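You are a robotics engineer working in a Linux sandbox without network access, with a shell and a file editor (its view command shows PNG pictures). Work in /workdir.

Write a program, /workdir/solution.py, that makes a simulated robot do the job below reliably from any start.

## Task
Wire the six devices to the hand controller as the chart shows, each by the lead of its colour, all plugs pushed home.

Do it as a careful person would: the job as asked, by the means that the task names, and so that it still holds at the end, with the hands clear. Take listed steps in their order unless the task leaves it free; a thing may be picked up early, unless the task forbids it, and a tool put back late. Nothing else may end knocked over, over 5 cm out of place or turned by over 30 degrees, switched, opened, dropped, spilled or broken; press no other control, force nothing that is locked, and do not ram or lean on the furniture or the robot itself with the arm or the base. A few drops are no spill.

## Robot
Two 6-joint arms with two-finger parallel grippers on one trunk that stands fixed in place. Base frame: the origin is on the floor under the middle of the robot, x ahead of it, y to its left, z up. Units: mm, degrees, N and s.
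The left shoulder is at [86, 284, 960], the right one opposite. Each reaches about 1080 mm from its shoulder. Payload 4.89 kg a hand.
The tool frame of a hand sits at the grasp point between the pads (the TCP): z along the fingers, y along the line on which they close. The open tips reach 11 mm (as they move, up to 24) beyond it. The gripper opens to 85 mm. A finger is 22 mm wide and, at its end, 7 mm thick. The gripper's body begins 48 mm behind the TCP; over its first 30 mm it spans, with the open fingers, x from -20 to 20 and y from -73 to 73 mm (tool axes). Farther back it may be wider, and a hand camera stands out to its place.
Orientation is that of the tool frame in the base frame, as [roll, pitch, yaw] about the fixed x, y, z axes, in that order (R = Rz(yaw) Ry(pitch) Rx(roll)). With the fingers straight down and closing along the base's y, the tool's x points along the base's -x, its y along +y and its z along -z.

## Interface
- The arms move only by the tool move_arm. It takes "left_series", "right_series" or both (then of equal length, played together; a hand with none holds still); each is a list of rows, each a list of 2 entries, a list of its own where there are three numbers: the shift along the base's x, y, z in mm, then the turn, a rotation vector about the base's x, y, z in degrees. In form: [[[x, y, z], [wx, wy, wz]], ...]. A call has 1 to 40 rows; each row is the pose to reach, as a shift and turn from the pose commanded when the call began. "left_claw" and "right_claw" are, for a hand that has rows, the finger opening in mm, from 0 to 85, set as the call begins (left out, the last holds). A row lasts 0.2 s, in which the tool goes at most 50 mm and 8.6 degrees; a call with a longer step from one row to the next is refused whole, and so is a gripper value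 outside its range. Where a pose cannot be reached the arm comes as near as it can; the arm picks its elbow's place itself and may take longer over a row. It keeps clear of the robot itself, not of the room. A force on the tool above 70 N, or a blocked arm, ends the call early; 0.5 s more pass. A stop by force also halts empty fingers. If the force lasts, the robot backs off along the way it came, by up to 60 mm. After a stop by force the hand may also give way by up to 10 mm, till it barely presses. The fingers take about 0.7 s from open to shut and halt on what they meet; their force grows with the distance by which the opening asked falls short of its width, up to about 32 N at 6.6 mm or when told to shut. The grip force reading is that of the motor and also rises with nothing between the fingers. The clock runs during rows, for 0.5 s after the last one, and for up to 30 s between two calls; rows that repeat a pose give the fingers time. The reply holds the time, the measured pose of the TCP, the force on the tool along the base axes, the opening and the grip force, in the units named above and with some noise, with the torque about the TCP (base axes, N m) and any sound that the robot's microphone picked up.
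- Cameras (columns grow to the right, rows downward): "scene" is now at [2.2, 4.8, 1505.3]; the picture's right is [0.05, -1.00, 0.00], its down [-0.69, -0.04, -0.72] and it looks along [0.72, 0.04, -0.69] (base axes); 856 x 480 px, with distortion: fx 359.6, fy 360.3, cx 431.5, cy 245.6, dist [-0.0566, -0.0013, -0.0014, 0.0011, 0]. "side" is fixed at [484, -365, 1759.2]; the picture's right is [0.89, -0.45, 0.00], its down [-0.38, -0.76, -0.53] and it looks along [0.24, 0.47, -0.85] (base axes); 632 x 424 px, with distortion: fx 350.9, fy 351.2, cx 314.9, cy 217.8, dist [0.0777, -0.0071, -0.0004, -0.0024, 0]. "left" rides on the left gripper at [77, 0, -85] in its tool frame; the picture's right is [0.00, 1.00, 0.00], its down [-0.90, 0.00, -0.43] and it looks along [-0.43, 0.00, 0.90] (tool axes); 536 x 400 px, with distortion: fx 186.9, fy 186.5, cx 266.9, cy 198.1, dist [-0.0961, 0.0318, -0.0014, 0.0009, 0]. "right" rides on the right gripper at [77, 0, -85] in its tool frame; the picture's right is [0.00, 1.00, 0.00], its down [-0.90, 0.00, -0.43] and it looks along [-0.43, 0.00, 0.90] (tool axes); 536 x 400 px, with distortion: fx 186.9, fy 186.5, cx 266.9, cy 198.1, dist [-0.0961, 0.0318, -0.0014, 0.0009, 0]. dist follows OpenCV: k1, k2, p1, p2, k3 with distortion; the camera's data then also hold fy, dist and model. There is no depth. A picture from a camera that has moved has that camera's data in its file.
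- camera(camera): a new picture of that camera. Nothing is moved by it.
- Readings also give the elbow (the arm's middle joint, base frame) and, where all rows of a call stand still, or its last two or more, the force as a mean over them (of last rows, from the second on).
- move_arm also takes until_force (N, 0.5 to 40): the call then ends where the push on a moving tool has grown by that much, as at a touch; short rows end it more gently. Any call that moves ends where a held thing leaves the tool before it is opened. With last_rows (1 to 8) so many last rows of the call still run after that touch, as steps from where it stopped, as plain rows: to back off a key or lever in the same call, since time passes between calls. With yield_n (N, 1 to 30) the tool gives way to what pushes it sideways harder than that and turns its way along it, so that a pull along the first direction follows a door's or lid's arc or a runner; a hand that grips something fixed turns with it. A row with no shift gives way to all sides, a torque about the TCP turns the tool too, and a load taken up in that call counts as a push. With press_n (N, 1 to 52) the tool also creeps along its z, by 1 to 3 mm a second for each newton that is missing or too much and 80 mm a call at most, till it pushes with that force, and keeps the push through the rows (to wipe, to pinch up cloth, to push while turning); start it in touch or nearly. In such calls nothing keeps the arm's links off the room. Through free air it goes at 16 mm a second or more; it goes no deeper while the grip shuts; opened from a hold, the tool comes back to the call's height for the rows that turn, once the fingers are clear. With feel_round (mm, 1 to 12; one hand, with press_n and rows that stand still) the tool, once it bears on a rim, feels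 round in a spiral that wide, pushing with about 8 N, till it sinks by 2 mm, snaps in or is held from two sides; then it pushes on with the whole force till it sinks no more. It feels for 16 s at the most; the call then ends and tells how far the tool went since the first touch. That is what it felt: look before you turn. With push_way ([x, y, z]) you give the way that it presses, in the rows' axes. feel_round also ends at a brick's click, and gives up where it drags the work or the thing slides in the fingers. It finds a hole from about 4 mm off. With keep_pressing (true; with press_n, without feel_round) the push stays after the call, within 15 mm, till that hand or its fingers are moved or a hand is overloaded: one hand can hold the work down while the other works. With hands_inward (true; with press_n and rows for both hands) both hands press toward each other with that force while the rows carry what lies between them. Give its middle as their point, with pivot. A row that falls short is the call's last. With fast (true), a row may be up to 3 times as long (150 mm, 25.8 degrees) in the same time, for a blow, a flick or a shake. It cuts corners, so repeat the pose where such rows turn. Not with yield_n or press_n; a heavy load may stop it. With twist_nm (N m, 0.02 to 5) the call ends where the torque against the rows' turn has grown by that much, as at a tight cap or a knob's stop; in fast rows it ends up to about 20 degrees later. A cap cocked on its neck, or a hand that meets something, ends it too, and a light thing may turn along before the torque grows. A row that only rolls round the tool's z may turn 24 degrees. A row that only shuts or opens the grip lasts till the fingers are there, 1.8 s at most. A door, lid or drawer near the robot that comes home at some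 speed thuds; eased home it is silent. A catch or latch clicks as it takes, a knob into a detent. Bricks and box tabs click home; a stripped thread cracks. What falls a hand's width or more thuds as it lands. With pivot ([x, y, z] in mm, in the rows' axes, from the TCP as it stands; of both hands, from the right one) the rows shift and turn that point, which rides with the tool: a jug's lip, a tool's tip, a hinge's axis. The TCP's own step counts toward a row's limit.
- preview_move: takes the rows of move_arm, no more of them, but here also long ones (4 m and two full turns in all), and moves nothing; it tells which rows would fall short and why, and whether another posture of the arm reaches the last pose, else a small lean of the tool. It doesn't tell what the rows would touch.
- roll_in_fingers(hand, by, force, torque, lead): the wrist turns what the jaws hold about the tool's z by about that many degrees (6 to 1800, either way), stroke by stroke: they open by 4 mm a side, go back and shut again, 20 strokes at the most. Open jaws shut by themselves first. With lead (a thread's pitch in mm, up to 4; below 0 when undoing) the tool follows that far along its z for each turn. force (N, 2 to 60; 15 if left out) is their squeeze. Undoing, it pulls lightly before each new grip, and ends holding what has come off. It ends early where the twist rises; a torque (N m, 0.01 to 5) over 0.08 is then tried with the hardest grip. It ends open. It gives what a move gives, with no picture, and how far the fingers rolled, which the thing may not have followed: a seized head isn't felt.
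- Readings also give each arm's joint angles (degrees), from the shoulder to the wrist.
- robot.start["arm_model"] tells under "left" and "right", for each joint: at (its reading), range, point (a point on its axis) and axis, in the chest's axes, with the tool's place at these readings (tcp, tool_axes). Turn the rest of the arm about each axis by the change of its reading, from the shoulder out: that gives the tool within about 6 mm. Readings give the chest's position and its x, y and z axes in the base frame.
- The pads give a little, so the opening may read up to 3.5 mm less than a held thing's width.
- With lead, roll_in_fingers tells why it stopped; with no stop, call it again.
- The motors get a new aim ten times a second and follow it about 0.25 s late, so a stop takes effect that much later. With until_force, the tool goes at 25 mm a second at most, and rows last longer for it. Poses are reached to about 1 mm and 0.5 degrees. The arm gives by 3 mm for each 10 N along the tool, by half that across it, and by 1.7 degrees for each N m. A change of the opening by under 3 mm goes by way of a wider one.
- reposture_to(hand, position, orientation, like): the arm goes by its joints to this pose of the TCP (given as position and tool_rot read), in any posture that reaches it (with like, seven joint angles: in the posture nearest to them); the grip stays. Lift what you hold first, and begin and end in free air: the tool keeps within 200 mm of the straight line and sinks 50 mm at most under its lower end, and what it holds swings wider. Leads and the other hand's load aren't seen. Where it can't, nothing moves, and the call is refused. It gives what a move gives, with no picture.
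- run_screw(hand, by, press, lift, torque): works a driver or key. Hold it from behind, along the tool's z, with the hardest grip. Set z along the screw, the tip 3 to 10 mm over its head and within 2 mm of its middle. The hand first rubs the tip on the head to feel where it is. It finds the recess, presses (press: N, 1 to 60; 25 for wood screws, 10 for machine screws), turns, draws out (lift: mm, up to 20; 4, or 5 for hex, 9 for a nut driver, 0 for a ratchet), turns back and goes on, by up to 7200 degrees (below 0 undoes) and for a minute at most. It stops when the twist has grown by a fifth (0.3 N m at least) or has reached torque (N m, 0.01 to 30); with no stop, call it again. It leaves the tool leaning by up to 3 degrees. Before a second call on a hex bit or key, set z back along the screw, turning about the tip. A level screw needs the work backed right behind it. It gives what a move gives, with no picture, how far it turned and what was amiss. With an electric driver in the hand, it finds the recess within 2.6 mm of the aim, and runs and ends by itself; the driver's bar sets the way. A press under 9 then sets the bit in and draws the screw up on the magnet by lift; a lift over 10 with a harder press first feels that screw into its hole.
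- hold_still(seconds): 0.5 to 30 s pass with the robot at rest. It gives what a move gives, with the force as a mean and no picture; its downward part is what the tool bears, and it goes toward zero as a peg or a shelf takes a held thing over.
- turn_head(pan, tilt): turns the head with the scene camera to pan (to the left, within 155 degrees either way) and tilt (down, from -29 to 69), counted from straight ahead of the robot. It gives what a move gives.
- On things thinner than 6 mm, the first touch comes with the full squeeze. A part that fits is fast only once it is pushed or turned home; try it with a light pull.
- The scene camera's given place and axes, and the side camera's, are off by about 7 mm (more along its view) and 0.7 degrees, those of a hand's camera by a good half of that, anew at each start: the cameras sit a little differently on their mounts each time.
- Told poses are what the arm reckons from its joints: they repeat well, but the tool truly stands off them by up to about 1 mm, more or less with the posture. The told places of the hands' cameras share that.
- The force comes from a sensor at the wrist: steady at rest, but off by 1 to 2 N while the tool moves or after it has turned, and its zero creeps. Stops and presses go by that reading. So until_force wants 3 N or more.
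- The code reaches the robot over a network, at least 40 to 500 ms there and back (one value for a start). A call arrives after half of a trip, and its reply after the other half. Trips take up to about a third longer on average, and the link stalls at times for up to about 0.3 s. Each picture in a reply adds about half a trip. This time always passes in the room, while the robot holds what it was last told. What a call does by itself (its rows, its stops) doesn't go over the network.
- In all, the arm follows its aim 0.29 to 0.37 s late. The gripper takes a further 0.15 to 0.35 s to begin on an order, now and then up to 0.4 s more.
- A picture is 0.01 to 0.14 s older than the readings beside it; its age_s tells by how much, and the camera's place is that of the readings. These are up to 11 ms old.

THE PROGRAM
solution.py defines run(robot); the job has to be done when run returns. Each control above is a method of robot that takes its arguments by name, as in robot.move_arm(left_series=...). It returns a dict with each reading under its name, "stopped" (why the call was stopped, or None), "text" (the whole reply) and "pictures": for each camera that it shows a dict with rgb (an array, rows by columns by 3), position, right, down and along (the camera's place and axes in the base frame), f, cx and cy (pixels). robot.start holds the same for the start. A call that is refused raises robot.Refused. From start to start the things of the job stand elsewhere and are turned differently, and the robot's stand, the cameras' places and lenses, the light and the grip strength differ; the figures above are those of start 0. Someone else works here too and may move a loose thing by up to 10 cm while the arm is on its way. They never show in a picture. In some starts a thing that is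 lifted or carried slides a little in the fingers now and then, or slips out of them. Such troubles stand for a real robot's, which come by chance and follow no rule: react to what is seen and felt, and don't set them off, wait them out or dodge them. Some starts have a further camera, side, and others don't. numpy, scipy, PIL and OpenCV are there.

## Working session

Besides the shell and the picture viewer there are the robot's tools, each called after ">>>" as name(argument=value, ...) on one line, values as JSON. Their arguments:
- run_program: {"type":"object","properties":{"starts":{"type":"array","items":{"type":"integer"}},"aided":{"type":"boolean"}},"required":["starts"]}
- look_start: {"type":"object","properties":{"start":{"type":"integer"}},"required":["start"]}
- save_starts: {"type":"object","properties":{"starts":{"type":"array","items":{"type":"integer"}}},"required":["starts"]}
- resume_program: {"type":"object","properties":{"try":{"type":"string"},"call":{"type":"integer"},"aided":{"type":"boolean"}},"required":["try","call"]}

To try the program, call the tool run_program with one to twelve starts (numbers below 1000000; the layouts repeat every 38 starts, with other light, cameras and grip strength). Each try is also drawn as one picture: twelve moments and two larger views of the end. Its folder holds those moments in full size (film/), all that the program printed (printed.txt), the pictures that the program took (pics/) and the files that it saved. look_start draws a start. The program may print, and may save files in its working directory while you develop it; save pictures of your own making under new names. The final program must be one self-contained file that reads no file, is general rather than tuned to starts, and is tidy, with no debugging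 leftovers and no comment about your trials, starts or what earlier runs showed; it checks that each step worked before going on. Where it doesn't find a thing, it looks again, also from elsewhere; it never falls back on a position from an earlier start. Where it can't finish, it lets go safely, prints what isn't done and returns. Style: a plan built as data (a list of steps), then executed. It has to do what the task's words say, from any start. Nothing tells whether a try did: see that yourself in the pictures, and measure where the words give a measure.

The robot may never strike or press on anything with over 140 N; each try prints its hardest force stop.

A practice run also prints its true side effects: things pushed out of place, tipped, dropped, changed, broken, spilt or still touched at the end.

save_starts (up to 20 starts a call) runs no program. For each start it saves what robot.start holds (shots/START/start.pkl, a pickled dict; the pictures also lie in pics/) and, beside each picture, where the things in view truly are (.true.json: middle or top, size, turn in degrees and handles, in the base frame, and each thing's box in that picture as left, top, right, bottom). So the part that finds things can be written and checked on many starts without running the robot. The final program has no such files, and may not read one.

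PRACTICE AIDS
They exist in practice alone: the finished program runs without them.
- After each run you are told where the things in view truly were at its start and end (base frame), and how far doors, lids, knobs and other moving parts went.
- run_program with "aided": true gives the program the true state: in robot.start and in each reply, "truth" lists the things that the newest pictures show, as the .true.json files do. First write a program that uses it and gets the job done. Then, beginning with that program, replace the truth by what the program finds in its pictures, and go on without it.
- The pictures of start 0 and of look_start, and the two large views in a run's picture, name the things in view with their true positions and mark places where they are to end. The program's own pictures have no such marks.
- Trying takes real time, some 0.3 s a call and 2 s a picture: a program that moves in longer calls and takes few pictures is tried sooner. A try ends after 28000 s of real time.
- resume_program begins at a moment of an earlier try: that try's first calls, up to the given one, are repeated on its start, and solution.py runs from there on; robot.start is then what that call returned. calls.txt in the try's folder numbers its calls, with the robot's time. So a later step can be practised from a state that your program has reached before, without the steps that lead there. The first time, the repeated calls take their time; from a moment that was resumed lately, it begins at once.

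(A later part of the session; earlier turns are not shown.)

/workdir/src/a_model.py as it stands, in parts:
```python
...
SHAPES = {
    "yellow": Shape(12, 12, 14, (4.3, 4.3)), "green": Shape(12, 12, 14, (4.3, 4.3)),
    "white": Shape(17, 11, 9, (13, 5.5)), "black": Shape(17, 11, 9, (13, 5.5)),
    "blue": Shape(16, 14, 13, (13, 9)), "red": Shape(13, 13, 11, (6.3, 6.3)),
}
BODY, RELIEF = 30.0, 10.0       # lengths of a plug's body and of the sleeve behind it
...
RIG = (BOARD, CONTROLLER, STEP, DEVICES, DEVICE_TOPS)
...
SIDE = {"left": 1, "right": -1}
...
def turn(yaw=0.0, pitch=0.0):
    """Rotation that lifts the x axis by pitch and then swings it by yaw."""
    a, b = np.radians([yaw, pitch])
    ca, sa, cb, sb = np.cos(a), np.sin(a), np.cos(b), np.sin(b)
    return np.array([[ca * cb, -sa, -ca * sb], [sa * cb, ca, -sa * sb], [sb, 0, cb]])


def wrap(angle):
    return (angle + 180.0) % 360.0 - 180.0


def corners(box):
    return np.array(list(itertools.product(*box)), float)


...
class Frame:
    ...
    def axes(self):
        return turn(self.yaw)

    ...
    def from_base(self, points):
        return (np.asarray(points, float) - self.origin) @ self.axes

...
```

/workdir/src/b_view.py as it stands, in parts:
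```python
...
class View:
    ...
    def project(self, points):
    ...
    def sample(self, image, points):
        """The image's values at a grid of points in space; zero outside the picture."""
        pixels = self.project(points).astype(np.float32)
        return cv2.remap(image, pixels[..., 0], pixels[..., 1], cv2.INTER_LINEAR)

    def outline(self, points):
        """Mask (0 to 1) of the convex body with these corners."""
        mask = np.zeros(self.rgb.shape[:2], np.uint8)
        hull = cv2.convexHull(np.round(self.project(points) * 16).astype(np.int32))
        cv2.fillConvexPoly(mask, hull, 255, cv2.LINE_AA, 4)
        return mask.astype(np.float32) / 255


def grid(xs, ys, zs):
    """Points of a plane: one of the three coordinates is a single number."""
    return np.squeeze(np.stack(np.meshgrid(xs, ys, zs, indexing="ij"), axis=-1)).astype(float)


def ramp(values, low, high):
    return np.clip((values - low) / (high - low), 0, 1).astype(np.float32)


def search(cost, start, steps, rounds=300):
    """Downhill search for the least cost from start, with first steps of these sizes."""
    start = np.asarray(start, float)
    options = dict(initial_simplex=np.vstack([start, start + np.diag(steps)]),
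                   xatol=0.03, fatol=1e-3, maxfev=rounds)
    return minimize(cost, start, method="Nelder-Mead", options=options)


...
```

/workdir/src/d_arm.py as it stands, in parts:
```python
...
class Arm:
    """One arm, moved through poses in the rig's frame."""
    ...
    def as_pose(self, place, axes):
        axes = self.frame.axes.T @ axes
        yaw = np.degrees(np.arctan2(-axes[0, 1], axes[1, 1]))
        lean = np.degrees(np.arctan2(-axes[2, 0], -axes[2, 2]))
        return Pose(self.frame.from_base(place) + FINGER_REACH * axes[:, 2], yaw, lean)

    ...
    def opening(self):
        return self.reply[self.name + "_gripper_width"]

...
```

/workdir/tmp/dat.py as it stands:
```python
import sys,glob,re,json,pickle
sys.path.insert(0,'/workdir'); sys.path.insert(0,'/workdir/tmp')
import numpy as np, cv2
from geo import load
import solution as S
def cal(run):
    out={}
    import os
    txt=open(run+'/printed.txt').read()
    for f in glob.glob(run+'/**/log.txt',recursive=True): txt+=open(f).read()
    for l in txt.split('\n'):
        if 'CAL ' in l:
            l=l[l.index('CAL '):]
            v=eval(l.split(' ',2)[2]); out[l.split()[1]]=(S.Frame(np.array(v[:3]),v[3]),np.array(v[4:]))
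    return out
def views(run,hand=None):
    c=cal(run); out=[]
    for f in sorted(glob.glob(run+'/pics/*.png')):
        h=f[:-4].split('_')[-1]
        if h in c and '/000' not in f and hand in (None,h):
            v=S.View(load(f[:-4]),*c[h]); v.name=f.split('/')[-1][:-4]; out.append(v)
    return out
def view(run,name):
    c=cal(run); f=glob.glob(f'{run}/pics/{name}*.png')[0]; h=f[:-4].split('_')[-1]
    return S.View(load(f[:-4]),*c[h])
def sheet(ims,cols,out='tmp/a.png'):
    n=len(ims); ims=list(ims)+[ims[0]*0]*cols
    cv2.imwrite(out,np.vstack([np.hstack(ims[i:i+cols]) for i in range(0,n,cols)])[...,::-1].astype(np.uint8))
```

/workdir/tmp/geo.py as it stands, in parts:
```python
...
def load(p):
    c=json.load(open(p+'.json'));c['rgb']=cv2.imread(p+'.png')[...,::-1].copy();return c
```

View /workdir/tmp/a.png

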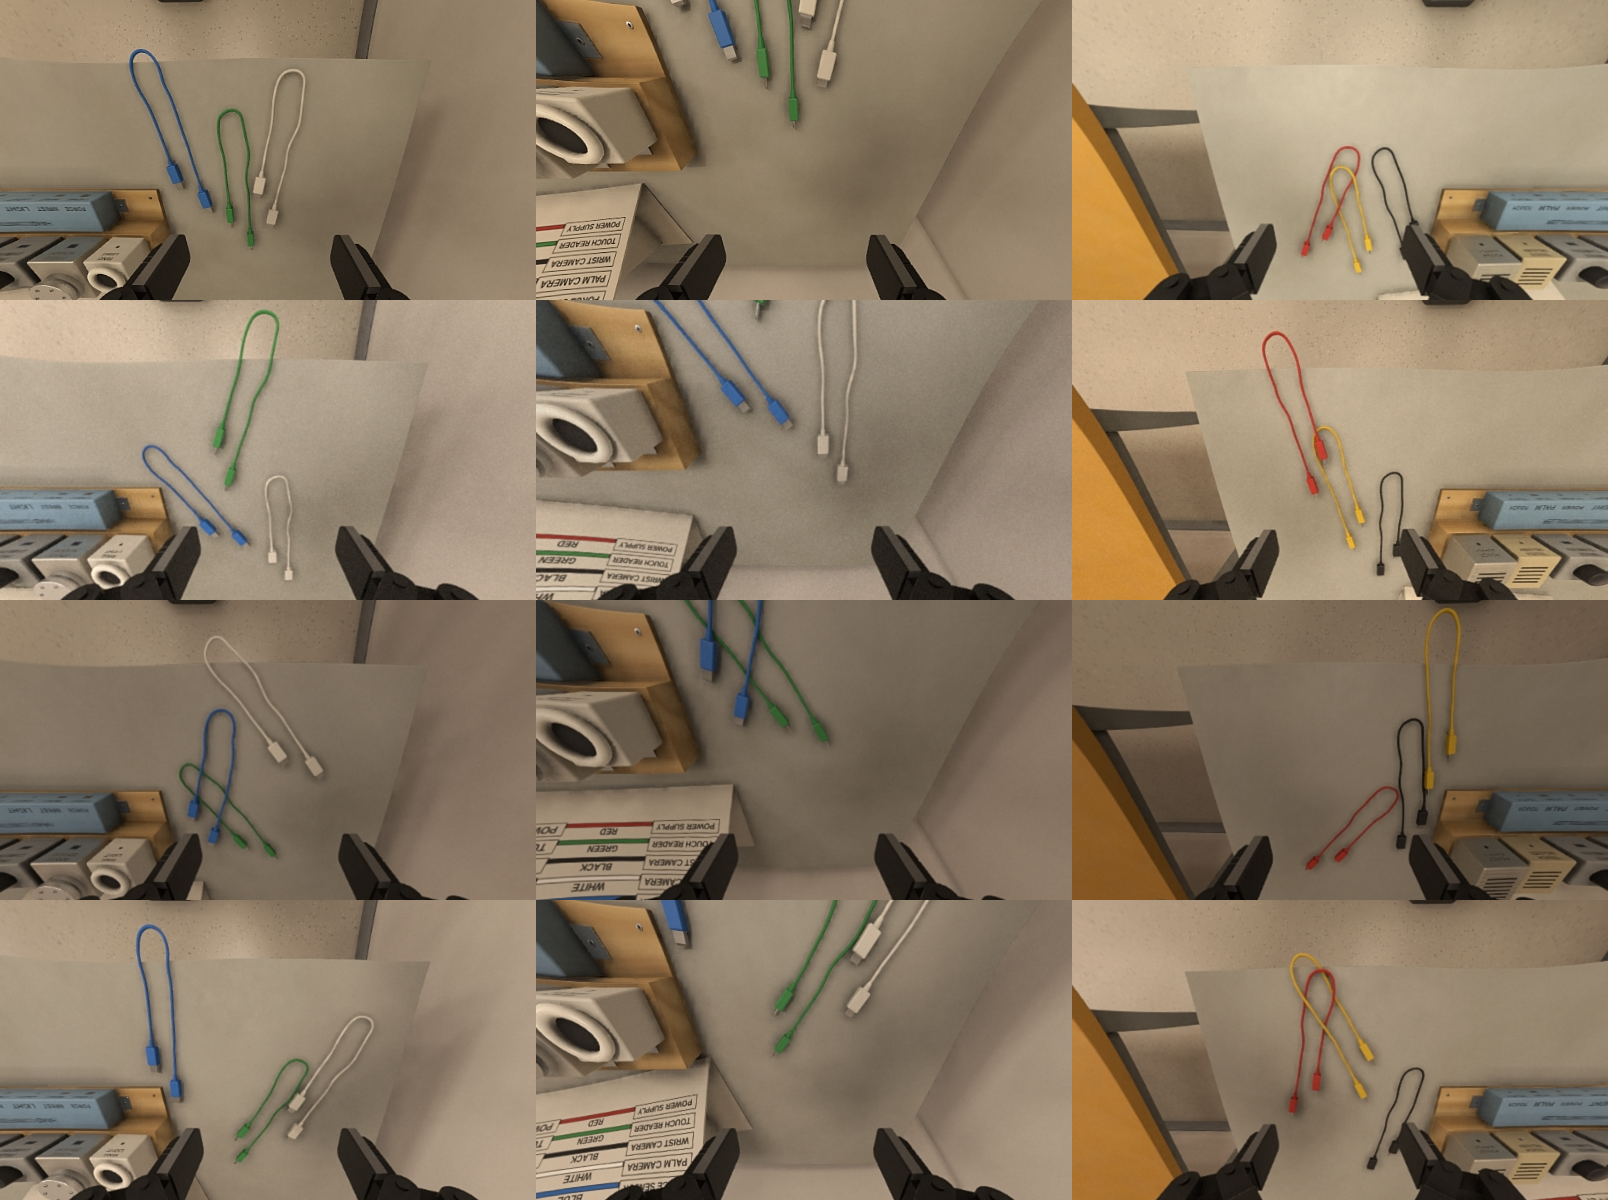

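```bash
cd /workdir; cat >> tmp/dat.py <<'E'
def truth(s,frame):
    T={}
    for cc in ['scene','left','right','side']:
        for t in json.load(open(f'/workdir/shots/{s%38}/pics/000_{cc}.true.json'))['things']:
            if 'plug' in t['name']: T[(t['name'],tuple(t['centre']))]=t
    out=[]
    for k,t in sorted(T.items()):
        c=k[0].split()[0]; yaw=t['yaw']+90-frame.yaw
        out.append((c,frame.from_base(k[1])+S.turn(yaw)[:,0]*(10-S.SHAPES[c].tip)/2,yaw))
    return out
E
python3 - <<'E'
import sys; sys.path.insert(0,'tmp')
from dat import *
from collections import defaultdict
D=defaultdict(list)
for s in (0,2,14,16,19,28,8,34):
    run=f'runs/006_start{s}'; C=cal(run)
    for h in S.SIDE:
        for v in views(run,h)[-3:]:
            rgb=v.rgb.astype(np.float32)+2
            tb=v.sample(rgb,S.grid(np.arange(-180,250,6),np.arange(250,560,6)*S.SIDE[h],0)).reshape(-1,3); tb=np.median(tb[tb.min(1)>0],0)
            n=rgb/tb; g=n.mean(2); bg=cv2.medianBlur(np.clip(g*128,0,255).astype(np.uint8),61)/128
            def add(name,p):
                u,w=v.project(p)
                if 5<u<530 and 5<w<225 and np.linalg.norm(p-v.eye)<400: D[name].append(np.r_[n[int(w+.5),int(u+.5)]/bg[int(w+.5),int(u+.5)]])
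            for c,p,yaw in truth(s,C[h][0]): add(c,p+[0,0,5])
            add('wood',np.array([30,200.*S.SIDE[h],12]));add('ctrl',np.array([30,130.*S.SIDE[h],56])); add('floor',np.array([-260,150.*S.SIDE[h],0]))
            r=n[...,0]/n[...,1]; m=(r>2)&(g>.4); m[222:]=0
            m=cv2.erode(m.astype(np.uint8),np.ones((3,3)))>0
            if m.sum()>10: D['red'].append(np.median((n/bg[...,None])[m],0))
for k,a in D.items():
    a=np.array(a); l=np.log(a); u=l[:,0]-l[:,1]; w=(l[:,0]+l[:,1])/2-l[:,2]
    f=lambda x:np.percentile(x,[3,50,97]).round(2)
    print(k,len(a),np.median(a,0).round(2),'grey',f(a.mean(1)),'r-g',f(u),'y-b',f(w))
E
```

```text
green 28 [0.46 0.92 0.55] grey [0.6  0.64 0.71] r-g [-0.73 -0.69 -0.62] y-b [0.15 0.17 0.21]
wood 37 [1.34 1.15 0.88] grey [1.05 1.12 1.25] r-g [0.13 0.16 0.18] y-b [0.32 0.38 0.44]
ctrl 13 [1.07 1.35 1.68] grey [1.25 1.36 1.42] r-g [-0.25 -0.23 -0.21] y-b [-0.36 -0.34 -0.31]
floor 13 [1.   0.95 0.94] grey [0.77 0.96 1.01] r-g [0.01 0.03 0.05] y-b [0.01 0.04 0.05]
blue 29 [0.43 0.79 1.41] grey [0.82 0.88 1.  ] r-g [-0.64 -0.59 -0.47] y-b [-0.93 -0.88 -0.78]
white 24 [1.41 1.4  1.42] grey [1.35 1.41 1.48] r-g [-0.01  0.    0.02] y-b [-0.03 -0.01  0.02]
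red 17 [1.14 0.43 0.4 ] grey [0.54 0.66 0.75] r-g [0.86 1.   1.06] y-b [0.44 0.56 0.62]
black 24 [0.36 0.35 0.36] grey [0.32 0.36 0.42] r-g [-0.01  0.03  0.06] y-b [-0.05 -0.02  0.01]
yellow 29 [1.37 1.16 0.38] grey [0.92 0.97 1.05] r-g [0.14 0.16 0.18] y-b [1.   1.22 1.35]
```

```bash
cd /workdir; cat > src/c_sight.py <<'E'

# ---------------------------------------------------------------- finding the leads

# Colours of the leads, as multiples of the table's colour.
TINTS = {"yellow": (1.37, 1.16, 0.38), "green": (0.46, 0.92, 0.55),
         "blue": (0.43, 0.79, 1.41), "red": (1.14, 0.43, 0.40)}

CELL = 1.5
MAP_X, MAP_Y = np.arange(-330, 360, CELL), np.arange(-780, 780, CELL)
MAP = grid(MAP_X, MAP_Y, 0)


def on_map(layer, points):
    """A map layer's values under these points."""
    points = np.asarray(points, float)
    i = np.clip(np.round((points[..., 0] - MAP_X[0]) / CELL), 0, len(MAP_X) - 1).astype(int)
    j = np.clip(np.round((points[..., 1] - MAP_Y[0]) / CELL), 0, len(MAP_Y) - 1).astype(int)
    return layer[i, j]


def finger_end(opening):
    """How far the fingertips reach beyond the TCP at this opening."""
    return np.sqrt(57.0 ** 2 - (opening / 2 - 5) ** 2) - 32.8


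def gripper_parts(opening, margin=0.0):
    """The gripper as convex pieces, each a set of corners in the tool's frame."""
    inner, end, m = opening / 2, finger_end(opening), margin
    parts = [corners(((-20 - m, 20 + m), (-40, 40), (-85, -48 + m))),
             corners(((-38, 38), (-38, 38), (-142, -72)))]
    for side in (1, -1):
        flip = np.array([1, side, 1])
        tip = corners(((-11 - m, 11 + m), (inner - m, inner + 7.5 + m), (end - 4, end + m)))
        root = corners(((-14 - m, 14 + m), (inner - m, inner + 15 + m), (end - 38, end - 36)))
        joint = corners(((-20 - m, 20 + m), (inner + 1 - m, inner + 29 + m), (end - 56, end - 42)))
        knuckle = corners(((-20 - m, 20 + m), (8, 73 + m), (-75, -55)))
        parts += [np.vstack(pair) * flip for pair in ((tip, root), (root, joint), (joint, knuckle))]
    return parts


@dataclass(frozen=True)
class Plug:
    """A plug: the middle of its body and the way its tip points."""
    colour: str
    centre: np.ndarray
    yaw: float
    pitch: float = 0.0
    score: float = 0.0

    @property
    def shape(self):
        return SHAPES[self.colour]

    def along(self, distance):
        return self.centre + distance * turn(self.yaw, self.pitch)[:, 0]

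    @property
    def tail(self):
        return self.along(-BODY / 2 - RELIEF)

    def parts(self):
        """Corners of the convex pieces that show the lead's colour."""
        w, h = self.shape.width / 2, self.shape.height / 2
        if self.colour == "white":      # only its lit top stands out from the table
            body = corners(((-BODY / 2, BODY / 2), (-w, w), (h - 1.5, h)))
        else:
            body = corners(((-BODY / 2, BODY / 2), (-w, w), (-h + 0.5, h - 0.5)))
        ring = np.array([(0, 1, 0), (0, 0, 1), (0, -1, 0), (0, 0, -1)])
        sleeve = np.vstack([3.8 * ring - X * BODY / 2, 2.2 * ring - X * (BODY / 2 + RELIEF + 4)])
        return [part @ turn(self.yaw, self.pitch).T + self.centre for part in (body, sleeve)]


class Sight:
    """A hand camera's picture, sorted into the leads' colours."""

    def __init__(self, view, hand, opening):
        self.view = view
        self.free = 1 - np.max([view.outline(part @ hand.axes.T + hand.tcp)
                                for part in gripper_parts(opening, 1.5)], axis=0)
        grown = np.array([(-3, 3)] * 3)
        self.rig = np.max([view.outline(self.edges(box + grown)) for box in RIG], axis=0)
        bare = self.free * (1 - self.rig)
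        rgb = cv2.GaussianBlur(view.rgb.astype(np.float32), (0, 0), 0.5) + 2
        table = grid(np.arange(-180, 300, 4), np.arange(-600, 600, 4), 0)
        shown = (view.sample(bare, table) > 0.99) & self.ahead(table)
        sample = view.sample(rgb, table)[shown] if shown.sum() > 100 else rgb[bare > 0.99]
        rgb /= np.median(sample, axis=0)
        grey = rgb.mean(axis=2)
        chroma = rgb / grey[..., None] - 1
        strength = np.linalg.norm(chroma, axis=2)
        light = grey / self.lighting(grey, bare * (strength < 0.12))
        self.colours = {"white": ramp(light, 1.08, 1.3) * ramp(strength, 0.16, 0.1),
                        "black": ramp(light, 0.72, 0.46) * ramp(strength, 0.36, 0.22)}
        for colour, tint in TINTS.items():
            own = np.array(tint, np.float32) / np.mean(tint) - 1
            share = chroma @ own / (own @ own)
            agreement = share * np.linalg.norm(own) / (strength + 1e-6)
            least = 0.2 + self.rig * (0.35 if colour in ("yellow", "blue") else 0.1)
            self.colours[colour] = ramp(share - least, 0, 0.45) * ramp(agreement, 0.84, 0.93) * ramp(light, 0.12, 0.2)

    @staticmethod
    def edges(box):
        """A box's corners and points along its edges, which the lens bends."""
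        return grid(box[0], np.linspace(*box[1], 9), box[2]).reshape(-1, 3)

    @staticmethod
    def lighting(grey, bare):
        """The brightness that the bare table would have at each pixel."""
        size = grey.shape[::-1]
        small, bare = (cv2.resize(a.astype(np.float32), None, fx=0.25, fy=0.25, interpolation=cv2.INTER_AREA)
                       for a in (grey, bare))
        bare = (bare > 0.9).astype(np.float32)
        level = np.ones_like(small)
        for spread, tolerance in ((16, 0.5), (8, 0.25), (4, 0.12)):
            weight = bare * (abs(np.log(small / level)) < tolerance)
            level = ((cv2.GaussianBlur(small * weight, (0, 0), spread) + 0.02 * level)
                     / (cv2.GaussianBlur(weight, (0, 0), spread) + 0.02))
        return cv2.resize(level, size)

    def ahead(self, points):
        offsets = points - self.view.eye
        return offsets @ self.view.axes[:, 2] > 0.45 * np.linalg.norm(offsets, axis=-1)

    def layers(self, height=3.0):
        """Each colour as a map layer, and how sharply each cell is seen (0: not at all)."""
        points = MAP + Z * height
        pixels = self.view.project(points).astype(np.float32)

        def flat(image):
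            return cv2.remap(image, pixels[..., 0], pixels[..., 1], cv2.INTER_LINEAR)

        sharpness = self.view.eye[2] / np.sum((points - self.view.eye) ** 2, axis=-1)
        seen = (flat(self.free) > 0.99) & self.ahead(points)
        layers = {colour: flat(image) * seen for colour, image in self.colours.items()}
        return layers, sharpness * seen, flat(self.rig) > 0.01

    def plugs(self, colour, around=None, radius=130.0, height=0.0):
        """The plugs of this colour that lie flat on a level at this height, best first."""
        level = height + SHAPES[colour].height / 2
        points = MAP[::2, ::2] + Z * (level + 2)
        usable = self.ahead(points) & (np.linalg.norm(points - self.view.eye, axis=-1) < 480)
        if around is not None:
            usable &= np.linalg.norm(points[..., :2] - around[:2], axis=-1) < radius
        image = self.colours[colour] * self.free
        if colour in ("white", "black") and height == 0:
            image = image * (1 - self.rig)
        flat = self.view.sample(image, points) * usable
        blobs = cv2.GaussianBlur(flat, (0, 0), 1.5) * (cv2.blur(flat, (17, 17)) < 0.5)
        peaks = np.argwhere((blobs > 0.5) & (blobs >= cv2.dilate(blobs, np.ones((7, 7)))))
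        found = []
        for i, j in sorted(peaks, key=lambda peak: -blobs[tuple(peak)])[:10]:
            centre = np.r_[points[i, j, :2], level]
            if any(np.linalg.norm(centre - plug.along(-4)) < 17 for plug in found):
                continue
            patch = Patch(self, colour, centre)
            guesses = sorted((Plug(colour, centre, yaw) for yaw in range(-180, 180, 15)), key=patch.cost)
            fits = [fit_plug([patch], replace(guesses[0], yaw=guesses[0].yaw + flip)) for flip in (0, 180)]
            best = max(fits, key=lambda plug: plug.score)
            if best.score > 0.55 and all(np.linalg.norm(best.centre - plug.centre) > 11 for plug in found):
                found.append(best)
        return sorted(found, key=lambda plug: -plug.score)


class Patch:
    """The part of a sight round one place, against which a plug's pose is judged."""

    def __init__(self, sight, colour, centre):
        self.view = sight.view
        pixels = self.view.project(centre + corners(((-36, 36), (-36, 36), (-8, 8))))
        size = np.array(sight.free.shape[::-1])
        (left, top), (right, bottom) = (np.clip(edge, 0, size).astype(int)
                                        for edge in (pixels.min(axis=0) - 2, pixels.max(axis=0) + 3))
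        window = np.s_[top:bottom, left:right]
        self.colour, self.free = sight.colours[colour][window].ravel(), sight.free[window].ravel()
        self.pixels = np.mgrid[window][::-1].reshape(2, -1).T.astype(np.float32)
        self.scale = self.view.focal[0] / np.linalg.norm(centre - self.view.eye)

    def outside(self, plug):
        """For each of the plug's pieces, how many pixels outside its outline each pixel lies."""
        distances = []
        for part in plug.parts():
            hull = cv2.convexHull(self.view.project(part).astype(np.float32))[:, 0]
            edges = np.roll(hull, -1, axis=0) - hull
            normals = edges[:, ::-1] * np.float32([1, -1]) / (np.linalg.norm(edges, axis=1, keepdims=True) + 1e-6)
            distances.append((normals @ self.pixels.T - np.sum(normals * hull, axis=1)[:, None]).max(axis=0))
        return distances

    def cost(self, plug):
        cover = ramp(np.minimum(*self.outside(plug)), 0.8, -0.8)
        return float(cover @ (self.free * (0.5 - self.colour))) / self.scale ** 2

    def score(self, plug):
        """Near 1 where the body and sleeve show the colour and their surroundings don't."""
        body, sleeve = self.outside(plug)
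        gap = np.minimum(body, sleeve) / self.scale

        def mean(region, default):
            weight = region * self.free
            return float(weight @ self.colour / weight.sum()) if weight.sum() > 0.6 * max(region.sum(), 3) else default

        return (0.75 * mean(body < 0, 0) + 0.25 * mean((sleeve < 0) & (body > 0), 0.3)
                - mean((gap > 2) & (gap < 6), 0.1))


def fit_plug(patches, guess):
    """Refine a plug's place and heading; from several viewpoints also its height and pitch."""
    def plug_at(v):
        v = np.r_[v, 0, 0][:5]
        return replace(guess, centre=guess.centre + (v[0], v[1], v[3]), yaw=guess.yaw + v[2], pitch=guess.pitch + v[4])

    def cost(v):
        return sum(patch.cost(plug_at(v)) for patch in patches) + np.sum((v[3:] / (2, 4)[:len(v) - 3]) ** 2) / 4

    steps = (3, 3, 10, 3, 6)[:3 if len(patches) == 1 else 5]
    plug = plug_at(search(cost, np.zeros(len(steps)), steps, 40 * len(steps)).x)
    return replace(plug, yaw=wrap(plug.yaw), score=min(patch.score(plug) for patch in patches))

E
cat src/a_model.py src/b_view.py src/c_sight.py src/d_arm.py src/z_exp.py > solution.py
cat >> tmp/dat.py <<'E'
def hand_of(v,frame):
    p=v.picture; r,d,a=(np.array(p[k]) for k in ('right','down','along'))
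    s,c=np.sin(np.radians(25.5)),np.cos(np.radians(25.5))
    A=np.array([-c*d-s*a,r,-s*d+c*a]).T; tcp=np.array(p['position'])-A@[77,0,-85]
    arm=S.Arm.__new__(S.Arm); arm.frame=frame
    return arm.as_pose(tcp,A)
def sight(run,name,opening=85):
    v=view(run,name); h=glob.glob(f'{run}/pics/{name}*.png')[0][:-4].split('_')[-1]
    return S.Sight(v,hand_of(v,cal(run)[h][0]),opening)
PAL={'white':(255,255,255),'black':(255,0,255),'yellow':(255,255,0),'green':(0,255,0),'blue':(0,80,255),'red':(255,0,0)}
def paint(s):
    im=s.view.rgb*.3
    for c,m in s.colours.items(): im=im+(m*s.free)[...,None]*np.array(PAL[c])*.8
    im[...,2]+=(1-s.free)*70; im[...,0]+=s.rig*25
    return np.clip(im,0,255).astype(np.uint8)
def draw(im,v,plug,col=(0,255,255),k=1,off=(0,0)):
    for part in plug.parts():
        cv2.polylines(im,[cv2.convexHull((((v.project(part)-off+.5)*k-.5)*16).astype(np.int32))],True,col,1,cv2.LINE_AA,4)
E
python3 - <<'E'
import sys,time; sys.path.insert(0,'tmp')
from dat import *
ims=[];E=[]
for s in (0,2,14,16,19,28,8,34):
    run=f'runs/006_start{s}'; C=cal(run)
    for h in S.SIDE:
        T=truth(s,C[h][0])
        for k,v in enumerate(views(run,h)[-3:]):
            t=time.time(); g=S.Sight(v,hand_of(v,C[h][0]),85); t1=time.time()
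            im=paint(g)
            for c in S.CHART:
                for p in g.plugs(c):
                    draw(im,v,p)
                    if c=='red': continue
                    d,q=min(((np.linalg.norm(p.centre-q[1]),q) for q in T if q[0]==c),key=lambda x:x[0])
                    if d>10: print('FP',s,h,k,c,p.centre.round(),round(p.score,2))
                    else: E.append((c,*((p.centre-q[1])@S.turn(q[2]))[:2],S.wrap(p.yaw-q[2]),p.score))
            if s in (19,28,8) and k>0: ims.append(im)
print(t1-t,time.time()-t1)
for c in S.CHART:
    a=np.array([e[1:] for e in E if e[0]==c])
    if len(a): print(c,len(a),a.mean(0).round(2),a.std(0).round(2),abs(a).max(0).round(1),a[:,3].min().round(2))
sheet(ims,3)
E
```

```text
FP 0 left 0 black [-270.  120.    6.] 0.55
FP 0 right 0 black [-269. -191.    6.] 0.67
FP 2 right 1 black [-120. -791.    6.] 0.62
FP 2 right 1 black [-261. -284.    6.] 0.59
FP 14 left 1 black [-264.  329.    6.] 0.57
FP 14 right 1 black [-120. -791.    6.] 0.65
FP 19 right 1 black [-122. -792.    6.] 0.63
FP 19 right 1 black [-266. -278.    6.] 0.58
FP 28 left 0 black [-265.  181.    6.] 0.61
FP 28 right 0 black [-266. -137.    6.] 0.62
FP 28 right 1 black [-122. -667.    6.] 0.58
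FP 8 right 1 black [-120. -792.    6.] 0.63
FP 34 right 0 black [-269. -167.    6.] 0.65
FP 34 right 1 black [-120. -791.    6.] 0.61
FP 34 right 1 black [-122. -668.    6.] 0.56
0.0539858341217041 0.5936794281005859
yellow 38 [-0.95 -0.73 -4.99  0.89] [ 0.92  0.89 28.35  0.03] [  2.9   2.9 177.3   1. ] 0.79
blue 40 [-0.87 -0.59 -0.64  0.89] [0.92 0.72 1.17 0.03] [3.3 2.  2.5 0.9] 0.79
white 40 [-0.29 -1.31 -4.51  0.78] [ 0.96  1.34 22.03  0.07] [  2.1   7.6 142.    0.9] 0.6
black 38 [-0.76 -0.41  0.47  0.88] [0.91 0.86 0.92 0.03] [3.2 2.3 2.8 0.9] 0.8
green 35 [-0.88 -0.43  0.07  0.86] [0.84 0.68 1.06 0.04] [2.5 2.  2.4 0.9] 0.77
```

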